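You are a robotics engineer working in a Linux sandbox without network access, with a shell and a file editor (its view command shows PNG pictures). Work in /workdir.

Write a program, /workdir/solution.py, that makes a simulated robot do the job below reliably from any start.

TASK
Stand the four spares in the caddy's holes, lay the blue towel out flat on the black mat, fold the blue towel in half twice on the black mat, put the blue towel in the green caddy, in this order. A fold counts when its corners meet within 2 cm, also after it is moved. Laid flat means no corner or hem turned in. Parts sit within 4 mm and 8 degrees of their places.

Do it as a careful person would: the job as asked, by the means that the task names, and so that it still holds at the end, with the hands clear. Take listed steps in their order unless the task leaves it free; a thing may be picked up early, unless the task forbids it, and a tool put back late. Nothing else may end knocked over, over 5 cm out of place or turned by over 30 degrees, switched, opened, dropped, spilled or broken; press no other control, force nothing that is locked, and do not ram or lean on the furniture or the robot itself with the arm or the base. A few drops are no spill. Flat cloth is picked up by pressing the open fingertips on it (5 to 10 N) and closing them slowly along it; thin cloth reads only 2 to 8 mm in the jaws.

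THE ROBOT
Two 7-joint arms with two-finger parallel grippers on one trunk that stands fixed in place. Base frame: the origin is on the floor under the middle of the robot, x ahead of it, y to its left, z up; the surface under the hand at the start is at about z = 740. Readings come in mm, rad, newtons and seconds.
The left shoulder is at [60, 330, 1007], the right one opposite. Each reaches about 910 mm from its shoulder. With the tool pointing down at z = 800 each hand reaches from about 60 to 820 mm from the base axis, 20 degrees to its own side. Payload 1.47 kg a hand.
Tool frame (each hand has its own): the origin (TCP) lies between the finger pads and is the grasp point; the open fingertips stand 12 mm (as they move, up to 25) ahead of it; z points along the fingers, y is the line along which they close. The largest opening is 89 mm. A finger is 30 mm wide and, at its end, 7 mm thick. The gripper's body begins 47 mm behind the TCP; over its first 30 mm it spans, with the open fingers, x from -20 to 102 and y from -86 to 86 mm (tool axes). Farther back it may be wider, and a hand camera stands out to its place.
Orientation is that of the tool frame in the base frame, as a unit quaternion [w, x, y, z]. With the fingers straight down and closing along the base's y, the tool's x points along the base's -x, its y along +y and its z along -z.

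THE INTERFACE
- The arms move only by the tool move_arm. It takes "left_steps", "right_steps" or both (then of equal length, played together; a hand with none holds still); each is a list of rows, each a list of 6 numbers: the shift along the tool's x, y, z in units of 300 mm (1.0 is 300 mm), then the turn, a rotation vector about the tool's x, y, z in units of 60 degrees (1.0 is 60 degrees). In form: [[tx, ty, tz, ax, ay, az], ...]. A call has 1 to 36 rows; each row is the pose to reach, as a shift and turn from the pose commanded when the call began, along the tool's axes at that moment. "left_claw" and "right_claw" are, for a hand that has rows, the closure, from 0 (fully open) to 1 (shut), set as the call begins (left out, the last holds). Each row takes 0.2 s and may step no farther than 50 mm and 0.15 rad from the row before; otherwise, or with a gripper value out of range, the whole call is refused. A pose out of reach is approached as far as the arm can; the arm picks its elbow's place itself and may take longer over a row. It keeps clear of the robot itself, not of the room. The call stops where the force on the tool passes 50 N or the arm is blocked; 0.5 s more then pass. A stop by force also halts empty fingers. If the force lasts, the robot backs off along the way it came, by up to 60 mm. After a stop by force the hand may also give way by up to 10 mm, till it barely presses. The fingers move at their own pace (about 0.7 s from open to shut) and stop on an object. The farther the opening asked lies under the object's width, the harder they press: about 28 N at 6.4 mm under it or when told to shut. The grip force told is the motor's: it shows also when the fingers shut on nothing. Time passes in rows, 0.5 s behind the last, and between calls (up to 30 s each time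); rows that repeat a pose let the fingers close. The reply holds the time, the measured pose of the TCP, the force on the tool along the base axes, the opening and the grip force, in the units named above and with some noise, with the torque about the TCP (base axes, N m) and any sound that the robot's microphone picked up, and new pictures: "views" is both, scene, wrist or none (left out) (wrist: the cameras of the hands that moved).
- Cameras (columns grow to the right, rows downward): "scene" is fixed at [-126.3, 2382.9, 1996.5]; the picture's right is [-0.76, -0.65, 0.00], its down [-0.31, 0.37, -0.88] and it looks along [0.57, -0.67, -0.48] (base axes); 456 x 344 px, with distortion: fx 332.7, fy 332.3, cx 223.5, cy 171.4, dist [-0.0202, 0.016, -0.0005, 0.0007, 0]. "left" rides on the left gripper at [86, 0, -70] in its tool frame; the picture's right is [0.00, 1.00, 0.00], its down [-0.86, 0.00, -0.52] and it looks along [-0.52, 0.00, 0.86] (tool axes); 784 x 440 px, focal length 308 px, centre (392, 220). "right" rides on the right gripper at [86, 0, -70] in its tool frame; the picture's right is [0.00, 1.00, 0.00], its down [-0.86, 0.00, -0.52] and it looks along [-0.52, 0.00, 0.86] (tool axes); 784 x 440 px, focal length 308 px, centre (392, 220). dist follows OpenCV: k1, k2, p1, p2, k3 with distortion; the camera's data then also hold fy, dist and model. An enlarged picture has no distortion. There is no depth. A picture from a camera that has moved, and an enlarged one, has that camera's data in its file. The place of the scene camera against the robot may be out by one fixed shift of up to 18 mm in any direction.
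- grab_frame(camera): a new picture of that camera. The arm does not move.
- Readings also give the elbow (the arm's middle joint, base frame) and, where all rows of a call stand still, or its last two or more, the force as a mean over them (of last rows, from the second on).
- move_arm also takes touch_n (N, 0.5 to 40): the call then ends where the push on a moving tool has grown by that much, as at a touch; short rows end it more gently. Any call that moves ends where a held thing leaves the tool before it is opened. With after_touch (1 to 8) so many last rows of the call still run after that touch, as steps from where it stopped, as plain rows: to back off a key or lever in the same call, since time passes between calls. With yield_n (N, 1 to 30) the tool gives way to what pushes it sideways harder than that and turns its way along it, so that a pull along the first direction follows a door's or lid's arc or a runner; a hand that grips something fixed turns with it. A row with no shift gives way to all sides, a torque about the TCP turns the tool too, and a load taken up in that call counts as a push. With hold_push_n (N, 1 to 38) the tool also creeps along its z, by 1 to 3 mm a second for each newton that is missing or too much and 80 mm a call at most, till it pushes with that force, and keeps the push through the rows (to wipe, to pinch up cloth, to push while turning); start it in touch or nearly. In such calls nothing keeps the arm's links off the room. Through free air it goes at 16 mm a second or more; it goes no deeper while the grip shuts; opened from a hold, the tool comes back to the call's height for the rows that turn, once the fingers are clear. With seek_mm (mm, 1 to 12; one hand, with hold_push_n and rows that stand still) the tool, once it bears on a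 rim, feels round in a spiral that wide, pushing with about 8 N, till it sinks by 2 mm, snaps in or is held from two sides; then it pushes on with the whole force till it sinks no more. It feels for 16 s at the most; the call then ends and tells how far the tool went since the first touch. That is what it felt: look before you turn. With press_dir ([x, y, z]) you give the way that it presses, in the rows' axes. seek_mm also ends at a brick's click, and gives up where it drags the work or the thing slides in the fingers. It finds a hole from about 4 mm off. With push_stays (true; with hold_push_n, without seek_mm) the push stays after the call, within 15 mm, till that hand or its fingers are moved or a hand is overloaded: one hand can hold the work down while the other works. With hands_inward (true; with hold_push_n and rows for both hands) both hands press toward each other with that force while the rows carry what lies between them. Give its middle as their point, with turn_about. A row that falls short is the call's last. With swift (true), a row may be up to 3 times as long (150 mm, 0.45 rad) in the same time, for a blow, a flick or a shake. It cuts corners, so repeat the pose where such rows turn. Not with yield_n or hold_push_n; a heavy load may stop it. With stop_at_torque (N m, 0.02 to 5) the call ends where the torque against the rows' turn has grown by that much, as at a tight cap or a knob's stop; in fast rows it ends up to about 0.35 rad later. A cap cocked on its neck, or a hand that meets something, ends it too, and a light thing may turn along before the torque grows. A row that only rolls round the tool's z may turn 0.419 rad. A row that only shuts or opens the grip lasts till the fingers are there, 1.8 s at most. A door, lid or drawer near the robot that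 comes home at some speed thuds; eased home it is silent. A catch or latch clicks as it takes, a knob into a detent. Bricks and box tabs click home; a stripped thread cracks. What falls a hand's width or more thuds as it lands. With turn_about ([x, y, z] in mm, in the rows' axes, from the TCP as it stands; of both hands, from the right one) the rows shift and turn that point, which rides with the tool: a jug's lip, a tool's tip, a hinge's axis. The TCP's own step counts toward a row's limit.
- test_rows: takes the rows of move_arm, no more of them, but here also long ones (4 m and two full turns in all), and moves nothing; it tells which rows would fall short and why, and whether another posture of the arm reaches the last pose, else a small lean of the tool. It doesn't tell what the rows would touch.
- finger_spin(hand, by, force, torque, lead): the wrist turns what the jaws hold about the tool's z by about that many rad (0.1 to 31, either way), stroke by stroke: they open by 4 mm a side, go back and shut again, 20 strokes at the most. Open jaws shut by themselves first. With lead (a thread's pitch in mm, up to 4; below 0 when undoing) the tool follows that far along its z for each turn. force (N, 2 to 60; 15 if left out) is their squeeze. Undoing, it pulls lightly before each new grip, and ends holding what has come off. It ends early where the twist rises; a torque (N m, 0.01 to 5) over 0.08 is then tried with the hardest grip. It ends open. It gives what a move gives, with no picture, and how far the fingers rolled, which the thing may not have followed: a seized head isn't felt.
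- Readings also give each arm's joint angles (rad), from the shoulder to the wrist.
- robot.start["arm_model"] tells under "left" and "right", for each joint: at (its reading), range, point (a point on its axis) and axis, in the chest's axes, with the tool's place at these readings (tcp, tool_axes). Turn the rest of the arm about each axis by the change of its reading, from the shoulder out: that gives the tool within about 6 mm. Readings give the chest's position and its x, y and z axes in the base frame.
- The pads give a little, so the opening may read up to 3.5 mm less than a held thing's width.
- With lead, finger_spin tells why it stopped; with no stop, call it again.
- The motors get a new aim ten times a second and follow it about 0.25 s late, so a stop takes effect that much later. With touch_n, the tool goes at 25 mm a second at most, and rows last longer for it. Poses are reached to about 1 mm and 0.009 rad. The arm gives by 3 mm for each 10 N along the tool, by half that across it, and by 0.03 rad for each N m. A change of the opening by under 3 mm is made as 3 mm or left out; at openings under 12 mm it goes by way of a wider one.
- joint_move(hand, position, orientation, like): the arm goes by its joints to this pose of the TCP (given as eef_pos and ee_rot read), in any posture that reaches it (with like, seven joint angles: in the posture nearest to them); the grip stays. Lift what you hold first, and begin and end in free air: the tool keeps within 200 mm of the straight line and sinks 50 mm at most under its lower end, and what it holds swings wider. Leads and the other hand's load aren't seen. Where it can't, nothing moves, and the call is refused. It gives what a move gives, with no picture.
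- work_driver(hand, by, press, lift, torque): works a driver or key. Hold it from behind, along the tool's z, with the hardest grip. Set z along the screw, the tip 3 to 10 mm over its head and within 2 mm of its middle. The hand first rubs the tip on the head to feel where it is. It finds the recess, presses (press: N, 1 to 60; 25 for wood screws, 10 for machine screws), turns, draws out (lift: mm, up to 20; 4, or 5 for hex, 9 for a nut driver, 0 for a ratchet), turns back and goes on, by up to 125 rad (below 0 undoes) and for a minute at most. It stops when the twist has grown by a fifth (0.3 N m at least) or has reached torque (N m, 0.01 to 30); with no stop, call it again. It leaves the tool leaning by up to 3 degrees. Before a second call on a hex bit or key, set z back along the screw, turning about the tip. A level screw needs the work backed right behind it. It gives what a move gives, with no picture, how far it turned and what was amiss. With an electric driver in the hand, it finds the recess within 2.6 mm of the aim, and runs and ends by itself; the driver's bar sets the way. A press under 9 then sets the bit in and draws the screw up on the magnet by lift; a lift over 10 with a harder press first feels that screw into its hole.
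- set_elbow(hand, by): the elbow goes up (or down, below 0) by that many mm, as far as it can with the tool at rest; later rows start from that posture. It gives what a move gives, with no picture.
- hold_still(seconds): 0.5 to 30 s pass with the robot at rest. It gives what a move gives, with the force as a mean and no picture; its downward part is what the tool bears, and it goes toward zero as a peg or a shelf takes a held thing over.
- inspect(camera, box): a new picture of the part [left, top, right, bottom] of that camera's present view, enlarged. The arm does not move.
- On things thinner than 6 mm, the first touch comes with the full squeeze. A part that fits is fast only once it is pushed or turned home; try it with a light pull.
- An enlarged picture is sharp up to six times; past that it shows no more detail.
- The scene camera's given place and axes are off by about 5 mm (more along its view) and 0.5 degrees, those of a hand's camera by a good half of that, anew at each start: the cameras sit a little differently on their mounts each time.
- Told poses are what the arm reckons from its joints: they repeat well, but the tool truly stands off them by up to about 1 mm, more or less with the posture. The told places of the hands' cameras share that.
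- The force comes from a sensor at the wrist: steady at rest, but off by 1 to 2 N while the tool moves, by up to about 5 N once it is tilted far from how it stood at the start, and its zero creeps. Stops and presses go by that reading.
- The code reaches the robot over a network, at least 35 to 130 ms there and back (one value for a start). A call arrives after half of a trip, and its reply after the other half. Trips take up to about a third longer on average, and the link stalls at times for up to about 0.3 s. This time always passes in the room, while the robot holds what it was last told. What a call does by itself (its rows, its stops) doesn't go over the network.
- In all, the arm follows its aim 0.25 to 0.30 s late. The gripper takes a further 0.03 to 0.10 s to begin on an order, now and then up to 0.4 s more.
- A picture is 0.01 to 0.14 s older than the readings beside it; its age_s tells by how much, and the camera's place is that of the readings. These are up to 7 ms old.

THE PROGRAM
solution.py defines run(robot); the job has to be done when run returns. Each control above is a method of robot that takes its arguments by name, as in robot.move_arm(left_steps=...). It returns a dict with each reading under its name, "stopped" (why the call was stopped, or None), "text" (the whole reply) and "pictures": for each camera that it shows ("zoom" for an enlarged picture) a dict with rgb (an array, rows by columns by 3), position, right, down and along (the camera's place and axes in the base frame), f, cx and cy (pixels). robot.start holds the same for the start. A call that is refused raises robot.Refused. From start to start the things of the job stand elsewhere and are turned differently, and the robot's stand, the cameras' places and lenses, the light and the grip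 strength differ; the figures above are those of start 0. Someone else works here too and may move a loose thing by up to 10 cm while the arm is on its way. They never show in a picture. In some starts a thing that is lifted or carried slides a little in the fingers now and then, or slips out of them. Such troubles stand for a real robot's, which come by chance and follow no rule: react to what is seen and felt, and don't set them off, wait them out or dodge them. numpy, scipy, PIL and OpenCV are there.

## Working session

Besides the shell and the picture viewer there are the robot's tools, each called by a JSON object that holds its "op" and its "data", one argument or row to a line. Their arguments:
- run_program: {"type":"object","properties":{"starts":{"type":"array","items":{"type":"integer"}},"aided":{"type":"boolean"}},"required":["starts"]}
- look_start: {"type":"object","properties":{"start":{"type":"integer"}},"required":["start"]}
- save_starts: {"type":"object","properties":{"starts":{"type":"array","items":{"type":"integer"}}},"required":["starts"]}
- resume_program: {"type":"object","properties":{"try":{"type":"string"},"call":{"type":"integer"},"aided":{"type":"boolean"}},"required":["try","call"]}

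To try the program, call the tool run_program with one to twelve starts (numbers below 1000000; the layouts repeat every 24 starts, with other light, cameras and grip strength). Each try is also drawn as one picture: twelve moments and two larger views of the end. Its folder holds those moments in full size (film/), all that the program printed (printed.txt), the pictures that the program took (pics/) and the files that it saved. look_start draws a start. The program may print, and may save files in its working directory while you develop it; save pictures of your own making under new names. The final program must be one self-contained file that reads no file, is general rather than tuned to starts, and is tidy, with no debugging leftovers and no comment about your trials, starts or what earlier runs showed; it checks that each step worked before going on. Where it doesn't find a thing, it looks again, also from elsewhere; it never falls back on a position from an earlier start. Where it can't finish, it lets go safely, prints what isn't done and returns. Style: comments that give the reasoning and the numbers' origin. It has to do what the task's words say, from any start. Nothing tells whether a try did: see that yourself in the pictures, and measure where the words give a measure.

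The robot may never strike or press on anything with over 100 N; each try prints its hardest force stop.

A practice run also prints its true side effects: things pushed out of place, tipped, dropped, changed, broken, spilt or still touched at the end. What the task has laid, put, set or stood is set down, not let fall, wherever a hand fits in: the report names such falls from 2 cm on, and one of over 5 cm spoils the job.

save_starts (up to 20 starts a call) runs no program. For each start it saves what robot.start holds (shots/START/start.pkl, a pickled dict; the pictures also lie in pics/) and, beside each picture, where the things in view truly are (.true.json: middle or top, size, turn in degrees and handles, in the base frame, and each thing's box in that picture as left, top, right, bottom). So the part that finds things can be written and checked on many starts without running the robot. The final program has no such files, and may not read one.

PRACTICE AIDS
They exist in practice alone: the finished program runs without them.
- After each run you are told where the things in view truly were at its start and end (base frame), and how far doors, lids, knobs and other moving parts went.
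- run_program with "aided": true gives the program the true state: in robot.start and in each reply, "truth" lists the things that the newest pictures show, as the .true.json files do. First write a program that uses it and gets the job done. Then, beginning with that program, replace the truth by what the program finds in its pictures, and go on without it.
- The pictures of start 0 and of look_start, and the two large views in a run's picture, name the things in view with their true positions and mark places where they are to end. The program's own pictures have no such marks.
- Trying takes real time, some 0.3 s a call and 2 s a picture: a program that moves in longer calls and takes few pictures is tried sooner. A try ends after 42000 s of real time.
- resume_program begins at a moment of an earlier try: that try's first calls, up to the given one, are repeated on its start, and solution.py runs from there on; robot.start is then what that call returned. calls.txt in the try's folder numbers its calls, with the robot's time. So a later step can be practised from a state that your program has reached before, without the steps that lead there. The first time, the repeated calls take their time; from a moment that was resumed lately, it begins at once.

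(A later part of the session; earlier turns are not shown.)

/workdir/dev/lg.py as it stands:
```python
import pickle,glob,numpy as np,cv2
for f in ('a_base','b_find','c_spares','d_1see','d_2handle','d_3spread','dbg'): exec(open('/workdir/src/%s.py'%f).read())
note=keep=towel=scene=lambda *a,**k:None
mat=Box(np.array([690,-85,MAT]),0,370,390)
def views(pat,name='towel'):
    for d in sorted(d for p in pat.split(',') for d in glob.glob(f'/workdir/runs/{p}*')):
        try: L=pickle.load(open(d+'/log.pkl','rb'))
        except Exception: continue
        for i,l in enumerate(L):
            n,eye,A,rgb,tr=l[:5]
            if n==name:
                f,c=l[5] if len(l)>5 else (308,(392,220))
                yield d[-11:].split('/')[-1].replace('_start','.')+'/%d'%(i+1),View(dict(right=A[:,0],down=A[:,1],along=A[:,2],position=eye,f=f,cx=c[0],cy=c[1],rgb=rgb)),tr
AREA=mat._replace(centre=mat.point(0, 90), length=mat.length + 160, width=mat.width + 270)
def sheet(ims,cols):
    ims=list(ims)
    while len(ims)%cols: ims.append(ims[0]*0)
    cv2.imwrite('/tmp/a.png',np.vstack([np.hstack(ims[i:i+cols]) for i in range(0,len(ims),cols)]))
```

```bash
cd /workdir/src && cat b_find.py c_spares.py
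```

```text
# ---------------------------------------------------------------------------------- finding things

# rings: (radius, height) of the coloured part of the body. plain: from where to where it is white or steel.
# hole: its width in the caddy's block. grip: how far above its foot a spare is taken, near its top so
# that the fingers clear the block.
Spare = namedtuple('Spare', 'name colour width height rings plain hole grip')
TUBE = Spare('tube spanner', None, 22, 70, ((11, 0), (11, 70)), (0, 70), 23.3, 60)
POT = Spare('grease pot', 'blue', 41, 54, ((20, 14), (21.5, 54)), (0, 14), 41.3, 48)
CARTON = Spare('plug carton', 'yellow', 24, 75, ((17, 0), (17, 75)), (0, 0), 25.5, 63)
PHIAL = Spare('oil phial', 'orange', 32, 84, ((16, 0), (16, 61), (11, 67)), (30, 57), 33.4, 59)
# The narrow gaps between the holes suit this order best.
SPARES = (TUBE, POT, CARTON, PHIAL)

# foot: the middle of the bottom face. heading: of a side if it stands, of its top if it lies.
# misfit: how far (mm) the outline seen is from the one expected.
Place = namedtuple('Place', 'foot heading lying misfit')
Caddy = namedtuple('Caddy', 'box block holes')   # the box heads toward the block's end
Bench = namedtuple('Bench', 'mat edge')          # edge: the x of the table's near edge


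def find_mat(view):
    """The mat is the large patch darker than the table (0.6 times as bright) and without colour."""
    grid = np.stack(np.meshgrid(np.arange(400., 1000, 2), np.arange(-500., 400, 2), [MAT]), -1)[:, :, 0]
    pixels = view.pixels(grid)
    grey, saturation = sample(view.grey, pixels), sample(view.saturation, pixels)
    plain = view.inside(pixels) & (saturation < 0.2)
    ahead = plain & (pixels[..., 1] < 250)         # the fingers begin below this row
    limit = cv2.threshold(grey[ahead].clip(0, 255).astype(np.uint8), 0, 255, cv2.THRESH_OTSU)[0]
    level = np.median(grey[ahead & (grey < limit)])
    found = patches(opened(plain & (grey < 1.28 * level) & (grey > 0.72 * level), 15), 150 ** 2)
    if found:
        mat = Box.around((found[0] - .5) * 2 + grid[0, 0, :2])
        if area_of(found[0]) * 4 > 0.7 * mat.length * mat.width:
            return mat


def find_edge(view, mat):
    """The table's near edge is the change of colour before the mat that runs along the mat's whole width."""
    points = np.array([[mat.point(-mat.length / 2 - before, left, TABLE) for left in np.arange(-0.5, 0.5, 0.01) * mat.width]
                       for before in range(10, 80)])
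    colours = np.array([sample(np.log(view.rgb[..., channel] + 10), view.pixels(points)) for channel in range(3)])
    change = np.median(gaussian_filter1d(colours, 1.5, axis=1, order=1), 2)
    return points[np.linalg.norm(change, axis=0).argmax(), :, 0].mean()


def white_balance(view, area):
    """The gains that make an area grey on the whole."""
    grid = [area.point(ahead * area.length, left * area.width)
            for ahead in np.linspace(-0.2, 0.4, 20) for left in np.linspace(-0.4, 0.4, 30)]
    pixels = view.pixels(grid)
    columns, rows = pixels[view.inside(pixels)].astype(int).T
    colour = np.median(view.rgb[rows, columns], 0)
    return colour.mean() / colour


def find_caddy(view):
    """The green tray, and the wooden block across one end of it."""
    green = opened(view.mask('green'), 2)
    found = patches(cv2.dilate(green, np.ones((3, 3))), 2000)
    if not found or not view.inside(found[0]).all():
        return None
    box = Box.around(view.on_level(found[0], CADDY_RIM))
    if box.width > box.length:
        box = Box.around(view.on_level(found[0], CADDY_RIM), box.heading + 90)
    rows, columns = np.nonzero(opened(view.mask('wood') & (view.saturation < COLOURS['orange'][2])))
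    wood = view.on_level(np.c_[columns, rows] + .5, BLOCK_TOP)
    wood = wood[box.holds(wood)]
    if len(wood) < 200:
        return None
    if np.median(box.local(wood)[:, 0]) < 0:
        box = box._replace(heading=wrap(box.heading + 180))
    # The block takes up the last 60 mm of the tray.
    return Caddy(box, Box(box.point(box.length / 2 - 32), box.heading, 60, box.width), {})


def outline_of(spare, width, heading, count=32):
    """Points along the outline of a spare's cross-section, or of its hole."""
    ring = circle(width / 2, count)
    if spare is CARTON:
        ring = (ring * (width / 2) / np.abs(ring).max(1, keepdims=True)) @ turn(UP, -heading)[:2, :2]
    return np.c_[ring, np.zeros(count)]


def contrast(view, image, centres, outer, inner):
    """How much higher the image is on the outer outline than on the inner, all the way round.

    It is the mean of the two weakest of eight sectors, so a mere arc of an edge does not count.
    """
    step = sample(image, view.pixels(centres[:, None] + outer)) - sample(image, view.pixels(centres[:, None] + inner))
    return np.sort(step.reshape(len(centres), 8, -1).mean(2), 1)[:, :2].mean(1)


def best_spot(score, box, z, step=1.5):
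    """Where in the box the score is highest: first on a grid, then to a fifth of a millimetre."""
    def grid(reach_ahead, reach_left, step):
        ahead, left = np.meshgrid(np.arange(-reach_ahead, reach_ahead, step), np.arange(-reach_left, reach_left, step))
        return np.c_[ahead.ravel(), left.ravel(), 0 * left.ravel()] @ turn(UP, -box.heading)

    spots = box.point(z=z) + grid(box.length / 2, box.width / 2, step)
    spots = spots[score(spots).argmax()] + grid(3, 3, 0.2)
    scores = score(spots)
    return spots[scores >= scores.max() - 0.1 * abs(scores.max())].mean(0), scores.max()


def find_hole(view, caddy, spare):
    """The middle of the spare's hole: the spot with wood all round an outline of its size."""
    wood = np.log(view.rgb[..., 0] + 10)          # the block's top is redder and lighter than any hole
    outer, inner = (outline_of(spare, spare.hole + more, caddy.box.heading) for more in (3, -3))
    hole, score = best_spot(lambda spots: contrast(view, wood, spots, outer, inner), caddy.block, BLOCK_TOP)
    DBG['hole'] = score  #DBG
    return hole if score > 0.25 else None


def middle_of(spare, place):
    return place.foot + spare.height / 2 * (toward(place.heading) if place.lying else UP)


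def fit_standing(view, spare, pixels):
    """The place where the standing spare's outline matches that of these pixels best.

    Convex outlines are compared by how far they reach in each of 24 directions.
    """
    ways = circle(1, 24)
    section = circle(1, 4, 45) if spare is CARTON else circle(1, 24)
    body = np.vstack([np.c_[radius * section, np.full(len(section), z)] for radius, z in spare.rings])
    reach = (pixels @ ways.T).max(0) + 0.5
    rough = view.on_level((pixels.min(0) + pixels.max(0)) / 2, MAT + 25)
    scale = (view.eye[2] - MAT - 25) / view.focal

    def misfit(values):
        return scale * ((view.pixels(at_height(values, MAT) + body @ turn(UP, -values[2])) @ ways.T).max(0) - reach)

    fit = min((least_squares(misfit, [*rough[:2], heading], loss='soft_l1', max_nfev=25) for heading in (0, 45)),
              key=lambda fit: fit.cost)
    return Place(at_height(fit.x, MAT), fit.x[2], False, float(np.sqrt(np.mean(fit.fun ** 2))))


def find_lying(view, spare, area):
    """A lying spare is a bar lighter than what is round it, with its colour and its plain part in their order."""
    reach = np.arange(-50, 51, 2.)
    grid = np.array([[area.point(ahead, left, MAT + spare.width / 2) for left in np.arange(-50, area.width + 51, 2) - area.width / 2]
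                     for ahead in np.arange(-50, area.length + 51, 2) - area.length / 2])
    pixels = view.pixels(grid)
    light = sample(np.log(view.value + 10), pixels)
    if spare is TUBE:                                 # no colour at all may be near, as the carton can glare white
        colour = cv2.dilate(sample(np.float32(view.saturation > 0.35), pixels), np.ones((7, 7)))
    else:
        colour = sample(np.float32(view.mask(spare.colour)), pixels)
    length, best = spare.rings[-1][1], (-np.inf,)
    for heading in range(0, 180 if spare in (TUBE, CARTON) else 360, 4):
        along, across = (np.stack(np.meshgrid(reach, reach, indexing='ij'), -1) @ turn(UP, heading)[:2, :2]).transpose(2, 0, 1)
        outside = np.maximum(np.abs(along) - length / 2, np.abs(across) - spare.width / 2)
        bar, rim = outside < 0, np.abs(outside - 3) < 3
        order = np.where((spare.plain[0] < along + length / 2) & (along + length / 2 < spare.plain[1]), -1, 1)
        score = (cv2.filter2D(light, -1, bar / bar.sum() - rim / rim.sum())
                 + cv2.filter2D(colour, -1, order * bar / bar.sum()))[25:-25, 25:-25]
        spot = np.unravel_index(score.argmax(), score.shape)
        best = max(best, (score[spot], heading + area.heading, spot))
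    score, heading, spot = best
    DBG['lying'] = score  #DBG
    return Place(grid[25:, 25:][spot] - length / 2 * toward(heading), heading, True, 0.) if score > 0.62 else None


def find_tube(view, area):
    """A standing tube shows as a bright ring round a dark bore."""
    light = np.log(view.grey + 10)
    ring, bore, beside = (outline_of(TUBE, width, 0, 16) for width in (20, 13, 27))

    def score(spots):
        return np.minimum(contrast(view, light, spots, ring, bore), contrast(view, light, spots, ring, beside) + 0.3)

    top, strength = best_spot(score, area, MAT + TUBE.height, 2)
    DBG['tube'] = strength  #DBG
    return Place(at_height(top, MAT), 0., False, 0.) if strength > 0.35 else None


def find_standing(view, spare, area):
    """The place within the area where the spare's colour looks most like it standing, or None."""
    if spare is TUBE:
        return find_tube(view, area)
    # Glare bleaches parts of a top, and the label parts the phial's colour in two; both lie within 18 mm of colour.
    mask = opened(view.mask(spare.colour), 2)
    size = int(36 * view.focal / (view.eye[2] - MAT - 30)) | 1
    near = cv2.dilate(mask, cv2.getStructuringElement(cv2.MORPH_ELLIPSE, (size, size)))
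    if spare is not PHIAL:
        mask |= opened(near & (view.value > 215) & (view.saturation < 0.45), 5)
    count, labels = cv2.connectedComponents(near if spare is PHIAL else cv2.dilate(mask, np.ones((5, 5))))
    places = []
    for label in range(1, count):
        rows, columns = np.nonzero(mask & (labels == label))
        pixels = np.c_[columns, rows] + .5
        size = len(pixels) * ((view.eye[2] - MAT - 30) / view.focal) ** 2
        if 150 < size < 9000 and area.holds(view.on_level(pixels.mean(0), MAT + 30)):
            places.append(fit_standing(view, spare, pixels))
    return min(places, key=lambda place: place.misfit, default=None)


def find_below(view, spare, area):
    """A spare's place from straight above, where only a standing one fits its outline to within 2 mm."""
    place = find_standing(view, spare, area)
    lies = place.misfit > 2 if place else spare is TUBE
    return find_lying(view, spare, area) if lies else place


# ---------------------------------------------------------------------------------- the bench

# From 430 mm up a camera takes in 600 by 1100 mm; its fingers hide only what is nearer than x = 540.
LOOKOUT = {hand: np.array([600., 200. * SIDE[hand], MAT + 430]) for hand in HANDS}
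# Other viewpoints, as offsets from the first.
ELSEWHERE = np.array([[0, 0, 0], [70, 0, -40], [-40, 90, -20], [50, 170, -50], [40, -110, -30]], float)


def park(rig, hand):
    """Draws a hand back toward its shoulder, out of the other's way."""
    rig.move({hand: (np.array([450., 330. * SIDE[hand] - 60 * (hand == 'right') * SIDE[hand], 1120.]), tool(0, LOOK_DOWN))})


def look_from(rig, hand, eye, axes=tool(0, LOOK_DOWN), jaws=None):
    rig.move({hand: looking(eye, axes)}, jaws, rest=1)
    return rig.view(hand)


def search(rig, finder, what):
    """Applies a finder to the right camera's view of the bench, from one place after another."""
    for offset in ELSEWHERE:
        found = finder(look_from(rig, 'right', LOOKOUT['right'] + offset, jaws=WIDE))
        if found is not None:
            return found
    raise Setback(f'{what} is not to be seen')


def set_up(rig):
    """Brings both cameras over the bench, calibrates them and returns the bench."""
    for hand in HANDS:
        rig.posture(hand, looking(LOOKOUT[hand]))
    views = {hand: rig.view(hand) for hand in HANDS}
    for hand in HANDS:
        rig.calibrate(hand, [View(rig.robot.start['pictures'][hand]), views[hand]])
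    park(rig, 'left')
    # The bench as a whole is grey enough to find the mat by; the mat then gives the exact balance.
    rig.gains['right'] = white_balance(views['right'], around(LOOKOUT['right'] + [90, 150, 0], 400))
    mat = search(rig, find_mat, 'the mat')
    rig.gains = {hand: white_balance(views[hand], mat) for hand in HANDS}
    note('SETUP', repr(dict(mat=[mat.centre.round(1).tolist(), *np.round(mat[1:], 1).tolist()], shift={h: v.round(2).tolist() for h, v in rig.shift.items()}, gains={h: v.round(3).tolist() for h, v in rig.gains.items()})))  #DBG
    return Bench(mat, find_edge(rig.view('right'), mat))


# ---------------------------------------------------------------------------------- the spares

LEAN = 25                     # with this lean the arm reaches the block, and the camera sees the hole
CLEAR = MAT + 135             # at this height of the TCP the fingers pass over every standing spare
ROOM = 14                     # the jaws open this much wider than a spare to go down round it


def clearance(point, axes, opening, others):
    """The least gap between the gripper and other spares, given as {spare: place}."""
    # A finger is 8 mm thick at its tip and its links stand out more and more toward the body.
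    shell = [(x, side * (opening / 2 + out), z) for side in (1, -1) for x in (-15, 0, 15)
             for z, out in ((20, 0), (20, 8), (0, 9), (-12, 14), (-25, 24), (-40, 40))]
    shell += [(x, y, z) for x in (-20, 20, 60, 102) for y in range(-60, 61, 30) for z in (-47, -77)]
    shell = point + np.array(shell) @ axes.T
    gap = 50.
    for spare, place in others.items():
        way = toward(place.heading) if place.lying else UP
        along = (shell - place.foot) @ way
        beside = np.linalg.norm(shell - place.foot - along[:, None] * way, axis=1) - spare.rings[-1][0] - 3 * (spare is PHIAL)
        gap = min(gap, np.maximum(beside, np.maximum(along - spare.height, -along)).min())
    return gap


def grasp_of(spare, place, heading):
    """The spare is held by the ends of the pads, 14 mm ahead of the TCP."""
    axes = tool(heading, LEAN)
    return place.foot + spare.grip * UP - 14 * axes[:, 2], axes


def best_heading(rig, spare, place, others):
    """The heading that leaves the fingers most room, else the easiest, and that room."""
    easy = bearing('right', place.foot) / 2
    if spare is CARTON:
        headings = [wrap(place.heading, 90) + quarter for quarter in (-90, 0, 90)]
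    else:
        headings = range(-40, 81, 10)
    rooms = {heading: clearance(*grasp_of(spare, place, heading), spare.width + ROOM, others)
             for heading in headings
             if -50 <= heading <= 85 and rig.reaches('right', grasp_of(spare, place, heading))}
    if not rooms:
        return easy, -50.
    heading = max(rooms, key=lambda heading: min(rooms[heading], 12) - 0.05 * abs(heading - easy))
    return heading, rooms[heading]


def look_down_on(rig, spare, place, others):
    """A spare's place from close above it; it may have been moved or have fallen over."""
    for _ in range(3):
        middle = at_height(middle_of(spare, place), CLEAR + 100)
        view = look_from(rig, 'right', middle, tool(best_heading(rig, spare, place, others)[0], LEAN), spare.width + ROOM)
        place = find_below(view, spare, around(middle, 110))
        if place is None:
            raise Setback(f'the {spare.name} is no longer where it was')
        if distance(middle_of(spare, place)[:2], middle[:2]) < 8:
            break
    return place


def holds(rig, spare):
    return -1.8 < rig.opening('right') - spare.width < 3


def check_held(rig, spare):
    if not holds(rig, spare):
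        raise Setback(f'the {spare.name} is not in the jaws')


def go_round(rig, spare, pose):
    """Lowers the open fingers on either side of a spare, gently, in case it has been moved."""
    rig.move({'right': pose}, step=5, touch_n=4)
    if rig.stopped:
        raise Setback(f'a finger met something beside the {spare.name}')


def close_on(rig, spare, point):
    """Closes the jaws; returns where the given point of the spare then is in the tool's frame."""
    # 3 mm under the width holds firmly and spares the carton.
    rig.grip('right', spare.width - 3)
    check_held(rig, spare)
    held = rig.axes('right').T @ (point - rig.position('right'))
    return held * [1, 0, 1]                        # the jaws have centred it


def pick(rig, spare, place, others):
    """Grips a standing spare; returns where its foot is in the tool's frame."""
    point, axes = grasp_of(spare, place, best_heading(rig, spare, place, others)[0])
    rig.move({'right': (at_height(point, CLEAR), axes)})
    go_round(rig, spare, (point, axes))
    view = rig.view('right')
    seen = find_standing(view, spare, around(place.foot, 30))
    note('between', spare.name, seen and (seen.foot - place.foot, seen.misfit))  #DBG
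    if seen is None or distance(seen.foot, place.foot) > 6:
        keep(view, 'not between', [place.foot], true=False)  #DBG
        raise Setback(f'the {spare.name} is not between the fingers')
    return close_on(rig, spare, place.foot)


def lower_to_touch(rig, depth, force=3):
    rig.move({'right': (rig.position('right') - depth * UP, None)}, step=4, touch_n=force)


def insert(rig, spare, held, caddy):
    """Carries the held spare to its hole and lets it down to the caddy's floor; returns the hole."""
    # The carton has to be square to its hole. The tube's is next to the wall, which the wrist
    # keeps off by leaning toward it.
    axes = tool(caddy.box.heading - 20 * (spare is TUBE), LEAN)

    def over(point, z):
        return at_height(point, z) - axes @ held, axes

    def foot():
        return rig.position('right') + rig.axes('right') @ held

    high = MAT + PHIAL.height + 10
    front = -55 * toward(caddy.box.heading)
    hole = caddy.holes[spare]
    rig.rise('right', high - foot()[2])
    rig.move({'right': [over(hole + front, high), over(hole + front, BLOCK_TOP + 25)]}, rest=2)
    check_held(rig, spare)
    hole = find_hole(rig.view('right'), Caddy(caddy.box, around(hole, 24), None), spare)
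    if hole is None:
        raise Setback(f'the hole for the {spare.name} is no longer where it was')
    rig.move({'right': [over(hole, BLOCK_TOP + 25), over(hole, BLOCK_TOP + 12)]}, rest=1)
    # The arm misses a pose by up to 1 mm and half a degree, and the hole is only 0.7 mm wider a side.
    rig.move({'right': (rig.position('right') + at_height(hole, BLOCK_TOP + 12) - foot(), None)}, rest=1)
    lower_to_touch(rig, foot()[2] - CADDY_FLOOR + 1.5)
    note('first touch', spare.name, foot() - hole, rig.opening('right'))  #DBG
    if rig.stopped and foot()[2] > CADDY_FLOOR + 6:
        check_held(rig, spare)
        rig.play({'right': [rig.pose('right')] * 4}, hold_push_n=6, seek_mm=4,
                 press_dir=(rig.axes('right').T @ -UP).tolist())
        note('seek', foot() - hole, str(rig.stopped)[30:100])  #DBG
    check_held(rig, spare)
    # It may have slid in the jaws, so half of the hole's depth is taken as being in.
    if foot()[2] > BLOCK_TOP - 14:
        raise Setback(f'the {spare.name} did not go into its hole')
    return hole


def let_go(rig, spare, room=5):
    """Opens just enough to be free, as the gaps beside a seated spare are 14 mm, and draws off."""
    rig.grip('right', spare.width + room)
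    rig.move({'right': (at_height(rig.position('right'), CLEAR + 5), None)}, step=25)


def put_back(rig, spare, pose):
    """Stands the held spare where it was taken from, so that it can be gripped afresh."""
    high = pose[0][2] + PHIAL.height + 10
    rig.move({'right': [(at_height(rig.position('right'), high), None), (at_height(pose[0], high), pose[1]),
                        raised(pose, 20)]})
    lower_to_touch(rig, 30)
    let_go(rig, spare, ROOM)


def seat(rig, spare, place, others, caddy):
    held = pick(rig, spare, place, others)
    taken = rig.pose('right')
    try:
        hole = insert(rig, spare, held, caddy)
    except Setback:
        if holds(rig, spare):
            put_back(rig, spare, taken)
        raise
    let_go(rig, spare)
    # From straight above only its top shows, and that has to lie over the hole.
    view = look_from(rig, 'right', at_height(hole, CLEAR + 108), tool(caddy.box.heading - 20 * (spare is TUBE), LEAN))
    seen = find_standing(view, spare, around(hole, 36))
    note('seated', spare.name, seen and (seen.foot - hole, seen.misfit))  #DBG
    if seen is None or distance(seen.foot[:2], hole[:2]) > 7:
        keep(view, 'not seated')  #DBG
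        raise Setback(f'the {spare.name} does not stand in its hole')


WAIST = 35                    # this far from its foot, any of the spares is near its balance


def grip_lying(rig, spare, waist, axes, opening):
    """Grips a lying spare with the fingertips 3 mm over the mat; returns the pose."""
    pose = at_height(waist, MAT + 3 + 15 * abs(axes[2, 0])) - finger_length(spare.width) * axes[:, 2], axes
    rig.move({'right': [raised(pose, 110), raised(pose, 45)]}, opening)
    go_round(rig, spare, pose)
    close_on(rig, spare, waist)
    return pose


def line_up(rig, spare, place, spot):
    """Lays a fallen spare on the spot, along the arm's bearing; returns its new place."""
    waist = place.foot + WAIST * toward(place.heading)
    easy = bearing('right', waist)
    axes = reach_down(rig, 'right', waist, easy + wrap(place.heading - easy, 180))
    if axes is None:
        raise Setback(f'the {spare.name} lies out of reach')
    # Where the reach keeps the jaws askew to it, they open wider and turn it as they close.
    askew = wrap(place.heading - heading_of(axes[:, 0]))
    slant = np.radians(min(abs(wrap(askew, 180)), 50))
    point = grip_lying(rig, spare, waist, axes, spare.width / np.cos(slant) + 30 * np.tan(slant) + ROOM)[0]
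    swing = turn(UP, bearing('right', spot) - heading_of(axes[:, 0]))
    goal = at_height(spot, waist[2]) + swing @ (point - waist), swing @ axes
    rig.move({'right': [raised((point, axes), 50), raised(goal, 50), raised(goal, 8)]})
    lower_to_touch(rig, 9)
    check_held(rig, spare)
    let_go(rig, spare, ROOM)
    heading = bearing('right', spot) + 180 * (abs(askew) > 90)
    return Place(at_height(spot, waist[2]) - WAIST * toward(heading), heading, True, 0.)


def stand_up(rig, spare, place):
    """Stands up a spare that lies along the arm's bearing, by a quarter turn of the wrist."""
    waist = place.foot + WAIST * toward(place.heading)
    easy = bearing('right', waist)
    # Leaning back by more than this, the camera would come too near the mat.
    first, last = (-20, 70) if abs(wrap(place.heading - easy)) < 90 else (60, -30)
    rest = outstretched('right', at_height(waist, CLEAR + 20), 10)
    rig.posture('right', rest)
    point, axes = grip_lying(rig, spare, waist, tool(easy, first), spare.width + ROOM)
    upright = tool(easy, last)
    goal = at_height(waist, MAT) - upright @ axes.T @ (place.foot - point), upright
    rig.move({'right': [raised((point, axes), 45), raised(goal, 35), raised(goal, 12)]})
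    lower_to_touch(rig, 25)
    check_held(rig, spare)
    let_go(rig, spare, ROOM)
    rig.move({'right': rest})


def raise_fallen(rig, spare, place, others, mat, feet):
    """Stands a fallen spare up on the near part of the mat, where the hand can lean both ways."""
    # The ends of the tube and the carton look alike, but the foot stays near to where it was.
    middle = middle_of(spare, place)
    if spare in (TUBE, CARTON) and (middle - feet.get(spare, place.foot)) @ toward(place.heading) < 0:
        place = place._replace(foot=2 * middle - place.foot, heading=place.heading + 180)
    spot = max((mat.point(-120, left) for left in (-70, -115, -25)),
               key=lambda spot: min([150] + [distance(spot, middle_of(*other)) for other in others.items()]))
    place = line_up(rig, spare, place, spot)
    feet[spare] = place.foot
    stand_up(rig, spare, place)


def survey_holes(rig):
    """Finds the caddy with the holes that are empty, and the spares that stand in the others."""
    caddy = search(rig, find_caddy, 'the caddy')
    view = look_from(rig, 'right', caddy.block.point(-40, 10, CLEAR + 125))
    holes = {spare: find_hole(view, caddy, spare) for spare in SPARES}
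    seated = [spare for spare in SPARES if holes[spare] is None and find_standing(view, spare, caddy.block)]
    return caddy._replace(holes={spare: hole for spare, hole in holes.items() if hole is not None}), seated


def survey_spares(rig, mat, wanted):
    """Roughly where the wanted spares are. They may have been moved 100 mm, or have fallen off the mat."""
    area = mat._replace(length=mat.length + 40, width=mat.width + 160)
    places = {}

    def finder(view):
        for spare in wanted:
            place = places.get(spare) or find_standing(view, spare, area) or spare is TUBE and find_lying(view, spare, area)
            if place:
                places[spare] = place
        keep(view, 'survey', [middle_of(s, p) for s, p in places.items()], true=False)  #DBG
        return places if len(places) == len(wanted) else None

    try:
        return search(rig, finder, 'a spare')
    except Setback:
        return places


def free_right_hand(rig):
    """Sets down what the right hand holds and rises clear of the spares."""
    if rig.reply['right_grip_force'] > 5 and rig.opening('right') > TUBE.width - 2:
        lower_to_touch(rig, max(rig.position('right')[2] - MAT - 25, 1))
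    rig.grip('right', min(rig.opening('right') + 8, WIDE))
    rig.move({'right': (at_height(rig.position('right'), max(CLEAR + 40, rig.position('right')[2])), None)})


def stand_spares(rig, mat):
    """Seats one spare after another; returns the names of those that it could not."""
    wanted, caddy = list(SPARES), None
    feet, fallen, setbacks = {}, set(), Counter()
    feet = DBG.get('feet', feet)  #DBG
    for _ in range(DBG.get('goes', 24)):
        spare = None
        try:
            if caddy is None:
                caddy, seated = survey_holes(rig)
                wanted = [spare for spare in wanted if spare not in seated]
            if not wanted:
                break
            places = survey_spares(rig, mat, wanted)
            others = {spare: {s: p for s, p in places.items() if s is not spare} for spare in places}
            ready = [spare for spare in wanted if spare in places and spare in caddy.holes]
            if not ready:
                raise Setback('no spare with an empty hole is to be seen')
            # Take the first in order round which the fingers have 4 mm, else the one with most room.
            # The fallen need much room and so come last; one that keeps failing gives way to the others.
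            spare = max(ready, key=lambda s: min(best_heading(rig, s, places[s], others[s])[1], 4)
                        - 100 * (s in fallen) - 20 * (setbacks[s] // 2))
            place = look_down_on(rig, spare, places[spare], others[spare])
            note('place', spare.name, place.foot, place.heading, place.lying, place.misfit, TRUTH.get(spare.name, {}).get('centre'))  #DBG
            if not place.lying:
                feet[spare] = place.foot
                seat(rig, spare, place, others[spare], caddy)
                wanted.remove(spare)
            elif fallen | {spare} >= set(ready) or spare in fallen:
                raise_fallen(rig, spare, place, others[spare], mat, feet)
                fallen.discard(spare)
            else:
                fallen.add(spare)
        except Setback as setback:
            print(f'Trying again: {setback}.')
            note('SETBACK', setback)  #DBG
            caddy = None
            setbacks[spare] += 1
            free_right_hand(rig)
    return [spare.name for spare in wanted]
```

```bash
cd /workdir/dev && cat f4.py; python3 f4.py 090_; python3 f4.py 093_; ls ../runs | tail -8; du -sh ../runs; df -h /workdir | tail -1
```

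```text
import glob,re,sys,numpy as np
np.set_printoptions(precision=2,suppress=True,linewidth=150)
R=[]
for d in sorted(glob.glob('../runs/%s*'%sys.argv[1])):
    T=[]
    for l in open(d+'/notes.txt'):
        w=l.split()[2:]
        if not w: continue
        if w[0]=='TOWEL': T.append(np.array(eval(re.search(r'\[\[.*\]\]',l).group(0)),float))
        if w[0]=='level': P=[np.array(x.split(),float) for x in re.findall(r'\[([^\]]*)\]',l)]
        if w[:2]==['GAP','fold1']:
            C=T[-4:]; o=sorted(range(4),key=lambda k:(C[0][k,0]>620,-C[0][k,1])); F,Pn,Tr,E=[c[o] for c in C]  # NL NR FL FR ; left half ends on top
            aim=((F[2,1]+F[3,1])/2-P[0][1])-((F[0,1]+F[1,1])/2-P[1][1])
            pin=((Pn[2,1]+Pn[3,1])/2-P[0][1])-((Pn[0,1]+Pn[1,1])/2-P[1][1])
            pinx=(Pn[0,0]-Pn[1,0]+Pn[2,0]-Pn[3,0])/2-(F[0,0]-F[1,0]+F[2,0]-F[3,0])/2
            R.append([aim,pin,pinx,(F[0,0]-F[1,0]+F[2,0]-F[3,0])/2,Tr[0,0]-Tr[1,0],Tr[2,0]-Tr[3,0],E[0,0]-E[1,0],E[2,0]-E[3,0],E[0,1]-E[1,1],E[2,1]-E[3,1],E[2,2]-E[3,2]])
R=np.array(R); print('aim pin pinx rot trailN trailF endN endF yN yF zF',len(R)); print(R.mean(0)); print(np.median(R,0)); print(R.std(0)); print(np.corrcoef(R.T)[4:10])
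aim pin pinx rot trailN trailF endN endF yN yF zF 11
[-1.95  0.14 -2.73  0.23  0.64  1.73 -2.55  0.    6.45  2.55  6.82]
[-2.1  1.4 -1.5  0.   1.  -2.  -3.  -2.   5.   1.   8. ]
[2.49 3.18 3.26 6.49 6.   9.02 7.13 6.13 4.7  4.27 4.59]
[[-0.27  0.37 -0.19 -0.04  1.    0.52  0.7   0.49 -0.31 -0.11  0.01]
 [ 0.24  0.27  0.58 -0.1   0.52  1.    0.76  0.97  0.2  -0.03  0.22]
 [ 0.02  0.25  0.25  0.28  0.7   0.76  1.    0.8   0.16 -0.28  0.18]
 [ 0.33  0.32  0.59 -0.09  0.49  0.97  0.8   1.    0.22 -0.09  0.26]
 [ 0.35  0.16  0.32  0.12 -0.31  0.2   0.16  0.22  1.    0.16 -0.09]
 [ 0.54  0.53  0.1  -0.34 -0.11 -0.03 -0.28 -0.09  0.16  1.   -0.05]]
aim pin pinx rot trailN trailF endN endF yN yF zF 46
[-3.03 -2.32 -1.05  1.65  1.15  3.67 -4.39  0.91  7.3   4.59  4.8 ]
[-3.2 -2.4 -1.5  1.  -1.   2.5 -5.  -3.   5.5  2.5  4. ]
[ 3.04  4.54  4.51  5.52  9.78  9.91  6.26 10.25  7.54  8.92  5.24]
[[ 0.43  0.19  0.47  0.01  1.    0.66  0.66  0.74  0.1   0.22 -0.36]
 [ 0.42  0.17  0.54 -0.18  0.66  1.    0.52  0.88  0.15  0.05 -0.41]
 [ 0.44  0.21  0.34 -0.16  0.66  0.52  1.    0.58  0.2   0.2  -0.22]
 [ 0.4   0.07  0.53 -0.08  0.74  0.88  0.58  1.    0.16 -0.04 -0.41]
 [ 0.09 -0.05  0.17  0.    0.1   0.15  0.2   0.16  1.    0.29 -0.18]
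 [ 0.32  0.37  0.19 -0.16  0.22  0.05  0.2  -0.04  0.29  1.   -0.28]]
093_start44
093_start45
093_start46
093_start47
094_start39
095_start44
096_start39
097_start39
4.6G	../runs
/dev/vda        252G  6.3G   75G   8% /
```

```bash
cd /workdir/dev && cat f6.py zs.py; python3 f6.py | head -60; grep -h "ST \|GAP" ../runs/094_start39/notes.txt ../runs/095_start44/notes.txt | cut -c1-200
```

```text
import re,sys
from lg import *
exec(open('../src/d_4fold.py').read())
from numpy import array
np.set_printoptions(precision=0,suppress=True,linewidth=170)
R=[]
for d in sorted(d for p in sys.argv[1].split(',') for d in glob.glob('../runs/%s*'%p)):
    T=[]
    for l in open(d+'/notes.txt'):
        w=l.split()[2:]
        if not w: continue
        if w[0]=='TOWEL': T.append(np.array(eval(re.search(r'\[\[.*\]\]',l).group(0)),float))
        if w[0]=='box': box=eval(re.search(r'Box\(.*\)',l).group(0))
        if w[:2]==['GAP','fold1']:
            half=box; F1=T[-1]
            if len(T)>3: o=sorted(range(4),key=lambda k:(T[-4][k,0]>620,-T[-4][k,1]))
            else: o=[0,3,1,2]
        if w[0]=='held': P=eval(re.search(r'array\([^)]*\)',l).group(0))
        if w[:2]==['GAP','fold2']:
            A,H,L,E=F1[o],T[-3][o],T[-2][o],T[-1][o]
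            ax=by_faces('left',P,29)[1]; tip=P+ax[:,2]*24.2
            end=half.point(half.length/2-1-28+(-2 if '090' in d else 0),71.5+3*('090' not in d),742)
            dd=(tip-H[:2])@ax[:,2]; out=(H[:2]-tip)@ax[:,0]; 
            print(d[-11:],'far x',A[2:,0],'near x',A[:2,0],'z',A[:2,2]-740,'tip',tip[:1],'d',dd,'out',out,'land',L[:2,0]-end[0],L[:2,2]-758,'flap',E[:2,0]-end[0],'y',E[:2,1]-end[1],'y0',A[:2,1]-tip[1],'farmoved',(E-A)[2:,0])
            for k in (0,1): R.append([k,A[2+k,0],A[k,0],A[k,2],dd[k],out[k],E[k,0]-end[0],E[k,1]-end[1],A[k,1]-tip[1]])
R=np.array(R); np.set_printoptions(precision=2); print(R.mean(0),R.std(0)); print(np.corrcoef(R.T)[4:8])
import sys,re
from lg import *
# zs.py RUNS regex cols size [slice] [gain]: kept pictures, raw, contrast-stretched, with true corners
ims=[];S=int(sys.argv[4])
for d in sorted((d for p in sys.argv[1].split(',') for d in glob.glob(f'/workdir/runs/{p}*')),key=lambda d:(d.split('_')[0],int(d.split('start')[-1]))):
    try: L=pickle.load(open(d+'/log.pkl','rb'))
    except Exception: continue
    ps=[(i,l) for i,l in enumerate(L) if re.search(sys.argv[2],l[0])]
    if len(sys.argv)>5: ps=eval('ps[%s]'%sys.argv[5])
    for i,(n,eye,A,rgb,tr,(f,c)) in ps:
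        v=View(dict(right=A[:,0],down=A[:,1],along=A[:,2],position=eye,f=f,cx=c[0],cy=c[1],rgb=rgb)); k=S/max(rgb.shape[:2])
        im=np.zeros((S*9//16,S,3),np.uint8); r=cv2.resize(rgb[...,::-1],None,fx=k,fy=k,interpolation=cv2.INTER_AREA); im[:r.shape[0],:r.shape[1]]=r[:len(im),:S]
        if 'blue towel' in tr:
          for j,q in enumerate(tr['blue towel']['own_corners']): cv2.circle(im,tuple(map(int,np.clip(k*v.pixels(q),-99,9999))),2,(0,0,255),1)
        cv2.putText(im,'%s/%d %s %s'%(d.split('start')[-1],i+1,n,rgb.shape[1]),(5,14),0,0.45,(0,255,255)); ims.append(im)
print(len(ims)); sheet(ims,int(sys.argv[3]))
446 #4 ST flat N [2, 348, 0] F [-3, 351, -2] [[518, 92, 744], [516, -256, 744], [771, 92, 744], [774, -259, 746]]
483 #28 GAP fold1 26.9 26.0 [[-116, -16, -16], [116, -8, 26], [109, 15, 14], [-109, 9, -23]]
483 #28 ST fold1 N [-7, -25, 7] F [7, -23, 12] [[461, -23, 713], [468, 2, 706], [694, -15, 756], [687, 8, 744]]
492 #35 ST pressed N [-7, -25, 7] F [1, -22, -4] [[461, -23, 713], [468, 2, 706], [694, -15, 749], [693, 7, 753]]
494 #36 ST slid N [-9, -24, 1] F [-4, -5, -1] [[460, -21, 707], [469, 3, 706], [690, 5, 750], [694, 10, 751]]
496 #37 ST free N [-8, -24, 1] F [-8, -4, -2] [[461, -21, 707], [469, 3, 706], [688, 4, 751], [696, 8, 753]]
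501 #40 ST pressed N [-8, -24, 2] F [-8, -4, -2] [[460, -21, 708], [468, 3, 706], [688, 4, 751], [696, 8, 753]]
503 #41 ST slid N [-3, 2, 7] F [-2, -4, -1] [[465, 5, 713], [468, 3, 706], [694, 5, 751], [696, 9, 752]]
504 #42 ST free N [-4, 2, 7] F [-2, -4, -1] [[465, 5, 713], [469, 3, 706], [694, 5, 751], [696, 9, 752]]
508 #46 GAP fold1 8.3 4.5 [[-116, 0, -17], [113, 0, 20], [115, 3, 21], [-112, -2, -24]]
518 #53 ST pressed N [-4, 2, 7] F [-1, -5, -1] [[465, 5, 713], [469, 3, 706], [694, 5, 750], [695, 10, 751]]
519 #54 ST slid N [-2, 4, 10] F [6, -5, 0] [[465, 7, 717], [467, 3, 707], [703, 6, 747], [697, 11, 747]]
520 #55 ST free N [-3, 4, 10] F [5, -5, -2] [[465, 7, 716], [468, 3, 706], [702, 5, 748], [697, 10, 750]]
526 #58 ST pressed N [-3, 4, 10] F [5, -5, -2] [[465, 7, 716], [468, 3, 706], [702, 5, 748], [697, 10, 750]]
527 #59 ST slid N [-5, 0, 2] F [-5, 2, 1] [[464, 3, 708], [469, 3, 706], [692, 13, 748], [697, 11, 747]]
528 #60 ST free N [-6, -1, 2] F [-6, 3, 0] [[463, 2, 708], [469, 3, 706], [691, 14, 747], [697, 11, 747]]
532 #64 GAP fold1 6.7 6.7 [[-117, -5, -19], [111, 6, 20], [117, 3, 20], [-111, -4, -21]]
360 #4 ST flat N [-10, 349, 2] F [-8, 346, -6] [[519, 85, 746], [529, -264, 744], [774, 93, 744], [782, -253, 750]]
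401 #28 GAP fold1 30.1 29.0 [[-122, 16, -15], [120, 10, 11], [125, -13, 10], [-123, -13, -7]]
401 #28 ST fold1 N [-1, -29, 8] F [5, -23, -1] [[459, -15, 727], [460, 14, 719], [707, -15, 745], [702, 8, 746]]
411 #35 ST pressed N [-1, -29, 8] F [5, -24, 0] [[459, -15, 727], [460, 14, 719], [707, -15, 746], [702, 9, 746]]
412 #36 ST slid N [-2, -29, 5] F [2, -5, -1] [[458, -15, 724], [460, 14, 719], [704, 3, 747], [702, 8, 748]]
414 #37 ST free N [-3, -29, 4] F [-1, -4, 1] [[458, -15, 723], [461, 14, 719], [701, 5, 747], [702, 9, 746]]
419 #40 ST pressed N [-2, -30, 2] F [-1, -4, 1] [[456, -16, 724], [458, 14, 722], [701, 5, 747], [702, 9, 746]]
421 #41 ST slid N [-5, -1, 10] F [6, -3, 0] [[457, 15, 729], [462, 16, 719], [708, 6, 746], [702, 9, 746]]
422 #42 ST free N [-5, -1, 10] F [6, -3, 0] [[459, 15, 727], [464, 16, 717], [708, 6, 746], [702, 9, 746]]
426 #46 GAP fold1 11.2 6.7 [[-119, 4, -17], [118, -2, 12], [124, -5, 12], [-124, 3, -7]]
436 #53 ST pressed N [-5, -1, 10] F [5, -3, 4] [[459, 15, 727], [464, 16, 717], [708, 6, 748], [703, 9, 744]]
437 #54 ST slid N [1, 4, 19] F [13, -1, 4] [[463, 20, 738], [462, 16, 719], [716, 8, 748], [703, 9, 744]]
438 #55 ST free N [0, 3, 19] F [12, -4, 0] [[463, 19, 737], [463, 16, 718], [715, 5, 746], [703, 9, 746]]
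444 #58 ST pressed N [-1, 2, 20] F [12, -4, 0] [[461, 19, 740], [462, 17, 720], [715, 5, 746], [703, 9, 746]]
445 #59 ST slid N [-8, -1, 6] F [2, 3, 2] [[458, 16, 724], [466, 17, 718], [705, 12, 747], [703, 9, 745]]
446 #60 ST free N [-8, -1, 6] F [2, 4, 2] [[459, 15, 722], [467, 16, 716], [705, 13, 747], [703, 9, 745]]
450 #64 GAP fold1 10.0 8.1 [[-116, 2, -16], [119, -4, 12], [121, 0, 14], [-124, 1, -10]]Traceback (most recent call last):
  File "/workdir/dev/f6.py", line 7, in <module>
    for d in sorted(d for p in sys.argv[1].split(',') for d in glob.glob('../runs/%s*'%p)):
                               ~~~~~~~~^^^
IndexError: list index out of range
```

```bash
cd /workdir/dev && cat seq.py nf.py; python3 seq.py 090_; python3 seq.py 093_ | cut -c1-420
```

```text
import glob,re,sys
for d in sorted(glob.glob('../runs/%s*'%sys.argv[1])):
    out=[];line=''
    for l in open(d+'/notes.txt'):
        w=l.split()[2:]
        if not w: continue
        if w[0]=='area': out.append(' %d'%float(w[1])); line='T'
        elif w[0]=='line': line=('W' if w[1]=='True' else 'h' if w[1]=='False' else 'p')+'%d'%float(w[2])
        elif w[0]=='pinch' and line: out.append(line); line=''
        elif w[0]=='lay': out.append('L')
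        elif w[0]=='SETBACK' and out: out.append('!')
        elif w[0]=='GAP' and w[1] in('fold1','fold2','in'): out.append(' [%s %d/%d]'%(w[1],float(w[2]),float(w[3])))
    print(d.split('start')[-1],''.join(out))
import sys
from lg import *
ims=[]
for name,v,tr in views(sys.argv[1]):
    s=find_towel(v,AREA)
    if s is None or s.area<0.97 or lies_flat(s,mat): continue
    C=np.array(tr['blue towel']['own_corners'])
    bad=[c for c in s.corners if not c.sharp]
    if not bad: print(name,len(s.corners),mat.holds([c.tip for c in s.corners],5)); continue
    for c in bad:
        g=np.stack(np.meshgrid(np.arange(45,-45,-.5),np.arange(45,-45,-.5),[0],indexing='ij'),-1)[:,:,0]+c.point+25*unit(s.middle-c.point)
        im=sample(v.rgb[...,1],v.pixels(g)); med=np.median(v.rgb[v.mask('towel')][:,1])
        im=cv2.cvtColor(np.clip((im/med-0.45)*290,0,255).astype(np.uint8),cv2.COLOR_GRAY2BGR)
        q=C[np.linalg.norm(C-c.point,axis=1).argmin()]; u=(g[0,0]-v.on_level(v.pixels(q),CLOTH))*2
        cv2.circle(im,(int(u[1]),int(u[0])),2,(0,0,255),-1)
        cv2.putText(im,'%s a%d g%d z%d'%(name[4:],c.angle,c.gap,q[2]-743),(2,12),0,0.42,(0,255,255)); ims.append(im)
print(len(ims)); sheet(ims[:50],10)
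24  24T 29! 29h229 54h291 75W297 87W318 84! 80h289 74W319 83W318 82W318 84W320 83W320 84T 31h265 50h270 79W343L 100T! 93T 44h246 57h314 101W351L 104W353 89W354L 104T [fold1 7/6] [fold2 22/16] [in 29/22]
25  24T 30h261 57h348 47h347 46h348 89W353L 104h321 93W360L 105T [fold1 15/8] [fold2 19/8] [in 13/6]
26  24T 41h201 69! 68! 68! 68! 68T 47h363 56h297 76W295 79W317 85W354L 105W353 93W350L 104T [fold1 11/4] [fold2 12/10] [in 10/10]
27  24T 32h250 54h278 73W320 88W346L 104T [fold1 11/7] [fold2 19/12] [in 20/9]
28  24T 28h204 45h294 74h376 53h332 84W352L 104T [fold1 8/7] [fold2 10/6] [in 16/12]
29  24T 32h209 38h240 78W342L 104T [fold1 16/5] [fold2 17/12] [in 14/12]
30  24T 30h238 59h339 50h350 47h326 41h324 31h266 51h340 81W352L 104T [fold1 9/8] [fold2 19/13] [in 23/12]
31  24T 28h226 48h297 59h367! 55h348! 26h200 30h258 56h326 72h388 56h338 80W325 81W326 87W340L 104T [fold1 26/21] [fold2 23/20] [in 23/20]
32  24T 27! 27! 27! 27! 27T 37h322 40h230 77W307 87W336 90W343L 105W349 93W350L 106T [fold1 14/13] [fold2 27/27] [in 25/25]
33  24T 32h274 36h205!
34  24T 32h271! 21h129 35h294 83W348L 104W348 91W351L 105T [fold1 20/20] [fold2 19/18] [in 37/37]
35  24T 33h249 57h309! 21h97 25h229 75h372 61h315 93W351L 104T [fold1 10/6] [fold2 8/6] [in 11/9]
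36  24T 31p266 40p254 43p248 31p233 77p376 58h320 82W350L 104T [fold1 28/16] [fold2 27/26]! 26p217 17T 15p70 16p93 22p111 25p117 28p261 56h289 69W278 69W278 72W305 74W296 81W275 79W313 89W339L 103W349 91W337 89W352L 104T [fold1 20/20]! 50p170! 47p161 30p278 29h206 25p241 26p214 19p263 30p229 58h335 83W348L 103T [fold1 12/7] [fold2 19/12] [in 20/13] [in 20/15]
37  24T 27h224 43p304 81p391 58h349 81h300 93W351L 105T [fold1 32/27]! 51! 49p149 35p259 40p248 37p332 55h286 74h186 66h220 68p356! 24p95 20p279 41h307 73W348L 102T [fold1 24/22]! 50p287 33h297 40h325 86W326 89W353L 105T [fold1 15/8] [fold2 12/8] [in 26/26] [in 33/33]! [in 33/33]! 32h235 49h187 59h204 60p328 41h320 78W272 84W341L 105T [fold1 22/18] [fold2 32/31]! 29p221 70h297 90W351L 106T [fold1 34/34]! 49p296 67h33
38  24T 23p263 48h267 66h264 68W268 68W264 75W296 75h252! 26p126 33p283 43h197 56h271 69p345 53h301 75W280 80W345L 104T! 41! 42p291 60h282 62h236 72W307 71p366 52h315 75W310 88W355L 104T [fold1 12/4] [fold2 14/7] [in 24/22] [in 20/19]
39  24T 29p261 68W336L 77W343 88W353L 105T [fold1 6/6]! 50p169 39p373 53h237 45p304 61h237 52p359 59h190 46p281 50W303 43p305 41p353 51h317 68W269 75T 31h277 45h326! 37h202 76p375 56h337 88W352L 105T [fold1 19/19]! 51p172 35p285 35p259! 22p107 26p215 38h224 69p348 55p338 48p385 50h316 87W355L 105T [fold1 19/15]! 51p171 30h188 40p303 36h248 36h225 66p353 55h253 70h233 79W321 86W342L 104T [fold1 8/8]! 51p167 35h317 48h
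40  24T 25p256 33h303 70W306 81W334 87W353L 105W356! 23p94 36p309 44h299 82W354L 105W360 87W350L 104T [fold1 11/11]! 50p165 26p244 29p229 33p295 35h245 48h230 63p336 54h327 76p424 53h320 84W349L 105T [fold1 49/26]! 49p161 51p353 57h325 86W348L 105T [fold1 19/18] [fold2 25/24]! 28p220 38h243 47p295 49p297 74W294 72W294 77W273 71W281 71p372 53h307 78h260 92W352L 105T 42h347 80W350L 103T [fold1 19/14]! 47p167 23p234 40p
41  24T 30h206 55h315 60p368 48h334 91W355L 105T [fold1 39/37]! 52! 51p178 47p369 55h329 91W353L 105T [fold1 15/14] [fold2 25/18] [in 25/19] [in 19/15]
42  24T 32p253 61p344 47p357 45h304 80W324 81W317 91W345L 106W355 91W350L 104W349 92W356L 105T! 42p291 66p408 58p316 72p370 54h267 90W341L 104h322 92W359L 106W356 92W353L 104h321 93W357L 106T [fold1 16/9]! 52p172 35p253 36p227 45p256 53h308 68h205 67h293 67p363 55h342 78W338L 104T [fold1 12/12] [fold2 23/20] [in 45/45] [in 42/42]! [in 42/42] 32p285 49p315 44h330 82W347L 100T [fold1 14/9]! 51p170 30p249 32p238 71p358 
43  24T 37p254 40h233 81! 76p362 55h313 75W296 84W346L 97W352 91W352L 105T [fold1 10/7] [fold2 13/7]! 23p207 31h242 45p255 55p342 62h228 72p363 35p250 39p348 46h265 57p379 56h288 86W336L 104T 40p347 75W348L 103T! 42p290 70h315 72h219 75h209 73p350 54h287 77W283 78W319 78h321 89W358L 104T [fold1 22/22]! 50p169 30p258 30h202 27p284 52h340 68h234 81W302 91W348L 104T! 39p279! 37p277 68h295 59h229 79W337L 104T [fold1 26/2
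44  24T 30p131 35p257 59h240 87W339L 103T [fold1 18/18]! 50p164 26p210 28p250 35p259 64h325 76W351L 104T [fold1 15/14] [fold2 14/12]! 27p217 31h243 32p273 58p358 35h278 57p339 50h223 80W329 91W345L 101W350 93W352L 104W355 88T 38p360 62h332 90W353L 101T! 42p287 68h337 69W275 68h265 74p390 57h283 67h245 81W350L 100W352 84W343L 102h327 87W358L 103T 37p391 56h283 73h218 65h229 67p349 57h271! 40h195 61p331! 60! 56p325 53p
45  24T 34p269 50h208 46h225 44p326 37p310 48h320 88W352L 104T [fold1 10/8] [fold2 19/14]! 27p221 30h243 47p294 79W279 88h260 88W355L 102T [fold1 24/24] [fold2 26/24]! 24p210 32p204 44p347 59p357 60p375 56h345 87W357L 104W356 97W352L 106W349 90W356L 106W357 92W348L 104T [fold1 27/10]! 50p158 26p238 27p222 35p278 65h302 70W271 71h251 62p324 51h341 79W348L 104T [fold1 10/10] [fold2 23/22]! 28p209 57h292 83W279 84W310 8
46  24T 35p168 34h261 63W271 65p338 51h286 86W346L 104W347 91W352L 104W350 93W354L 105W354 90W354L 104T! 42p292 70h335 78W273 74W271 78W285 62h192 64p367 50h296 64h268 79W353L 104T [fold1 10/8]! 51p170 49p321 54h297 73W301 85W333 88W343L 100T [fold1 11/11]! 50p169 26p248 27h250 53p282 33p247 46W286 53h288 83W339L 103T! 95W332 90W348L 101W346 91W353L 103T [fold1 20/18] [fold2 35/32] [in 34/32] [in 32/31]
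47  24T 32p180 30h263 43p261 32p313 27p191 53p357 61h296 90W348L 102W350 91W354L 105W352 93W347L 104h334 92T 38p362 58p357 48p353 49p340 45p354 51p342 85W356L 104W351 92W351L 105W349 87W353L 105W352 91T!
```

```bash
cd /workdir/dev && python3 zs.py 094,095 'pair|corner' 4 480; python3 f6.py 090 | cut -c1-250
```

```text
16
090_start24 far x [704. 710.] near x [467. 466.] z [-14. -20.] tip [465.] d [18. 14.] out [4. 4.] land [2. 1.] [13. 12.] flap [22. 20.] y [11.  8.] y0 [14.  9.] farmoved [ 8. -5.]
090_start25 far x [706. 705.] near x [461. 462.] z [-15. -21.] tip [466.] d [20. 18.] out [6. 6.] land [2. 1.] [15. 16.] flap [26. 25.] y [13. 10.] y0 [14. 12.] farmoved [-4. -4.]
090_start26 far x [707. 710.] near x [459. 462.] z [-12. -19.] tip [464.] d [18. 13.] out [8. 5.] land [2. 1.] [13. 10.] flap [27. 21.] y [13. 11.] y0 [14. 11.] farmoved [-8. -7.]
090_start27 far x [702. 708.] near x [456. 462.] z [-15. -21.] tip [466.] d [19. 16.] out [ 3. -1.] land [2. 1.] [16. 17.] flap [27. 24.] y [12.  5.] y0 [12.  7.] farmoved [-1. -3.]
090_start28 far x [703. 702.] near x [457. 457.] z [-15. -22.] tip [465.] d [21. 20.] out [ 3. -1.] land [2. 1.] [18. 21.] flap [26. 24.] y [13.  9.] y0 [12.  8.] farmoved [0. 0.]
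090_start29 far x [705. 701.] near x [454. 457.] z [ -9. -24.] tip [467.] d [21. 21.] out [ 6. -0.] land [1. 0.] [14. 20.] flap [24. 22.] y [14.  9.] y0 [14.  9.] farmoved [-1.  0.]
090_start30 far x [705. 707.] near x [460. 467.] z [-18. -21.] tip [464.] d [19. 14.] out [7. 4.] land [ 1. -0.] [15. 13.] flap [21. 17.] y [15. 10.] y0 [15. 10.] farmoved [-6. -5.]
090_start31 far x [712. 697.] near x [464. 448.] z [  3. -12.] tip [465.] d [ 3. 16.] out [13. -9.] land [-0.  1.] [-3. 15.] flap [ 7. 18.] y [14. -2.] y0 [15. -0.] farmoved [-2.  3.]
090_start32 far x [705. 710.] near x [461. 473.] z [-19. -22.] tip [466.] d [25. 10.] out [6. 4.] land [4. 3.] [22. 10.] flap [36. 17.] y [17. 14.] y0 [18. 11.] farmoved [-14.  -7.]
090_start34 far x [710. 715.] near x [457. 468.] z [-5.  0.] tip [468.] d [23. 10.] out [12.  7.] land [1. 0.] [16.  8.] flap [25. 12.] y [20. 15.] y0 [20.  3.] farmoved [-3. -1.]
090_start35 far x [712. 706.] near x [461. 463.] z [-12. -19.] tip [465.] d [17. 17.] out [9. 6.] land [2. 1.] [12. 14.] flap [26. 24.] y [15. 13.] y0 [16. 13.] farmoved [-8. -4.]
[  0.5  706.45 461.   724.91  16.91   4.6   22.25  11.72  11.72] [0.5  4.12 5.3  7.01 4.79 4.68 5.75 4.43 4.48]
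[[-0.34 -0.56 -0.56 -0.34  1.   -0.16  0.88  0.15  0.35]
 [-0.53  0.7   0.39  0.52 -0.16  1.   -0.08  0.88  0.76]
 [-0.34 -0.38 -0.36 -0.43  0.88 -0.08  1.    0.19  0.43]
 [-0.56  0.53  0.3   0.36  0.15  0.88  0.19  1.    0.8 ]]
```

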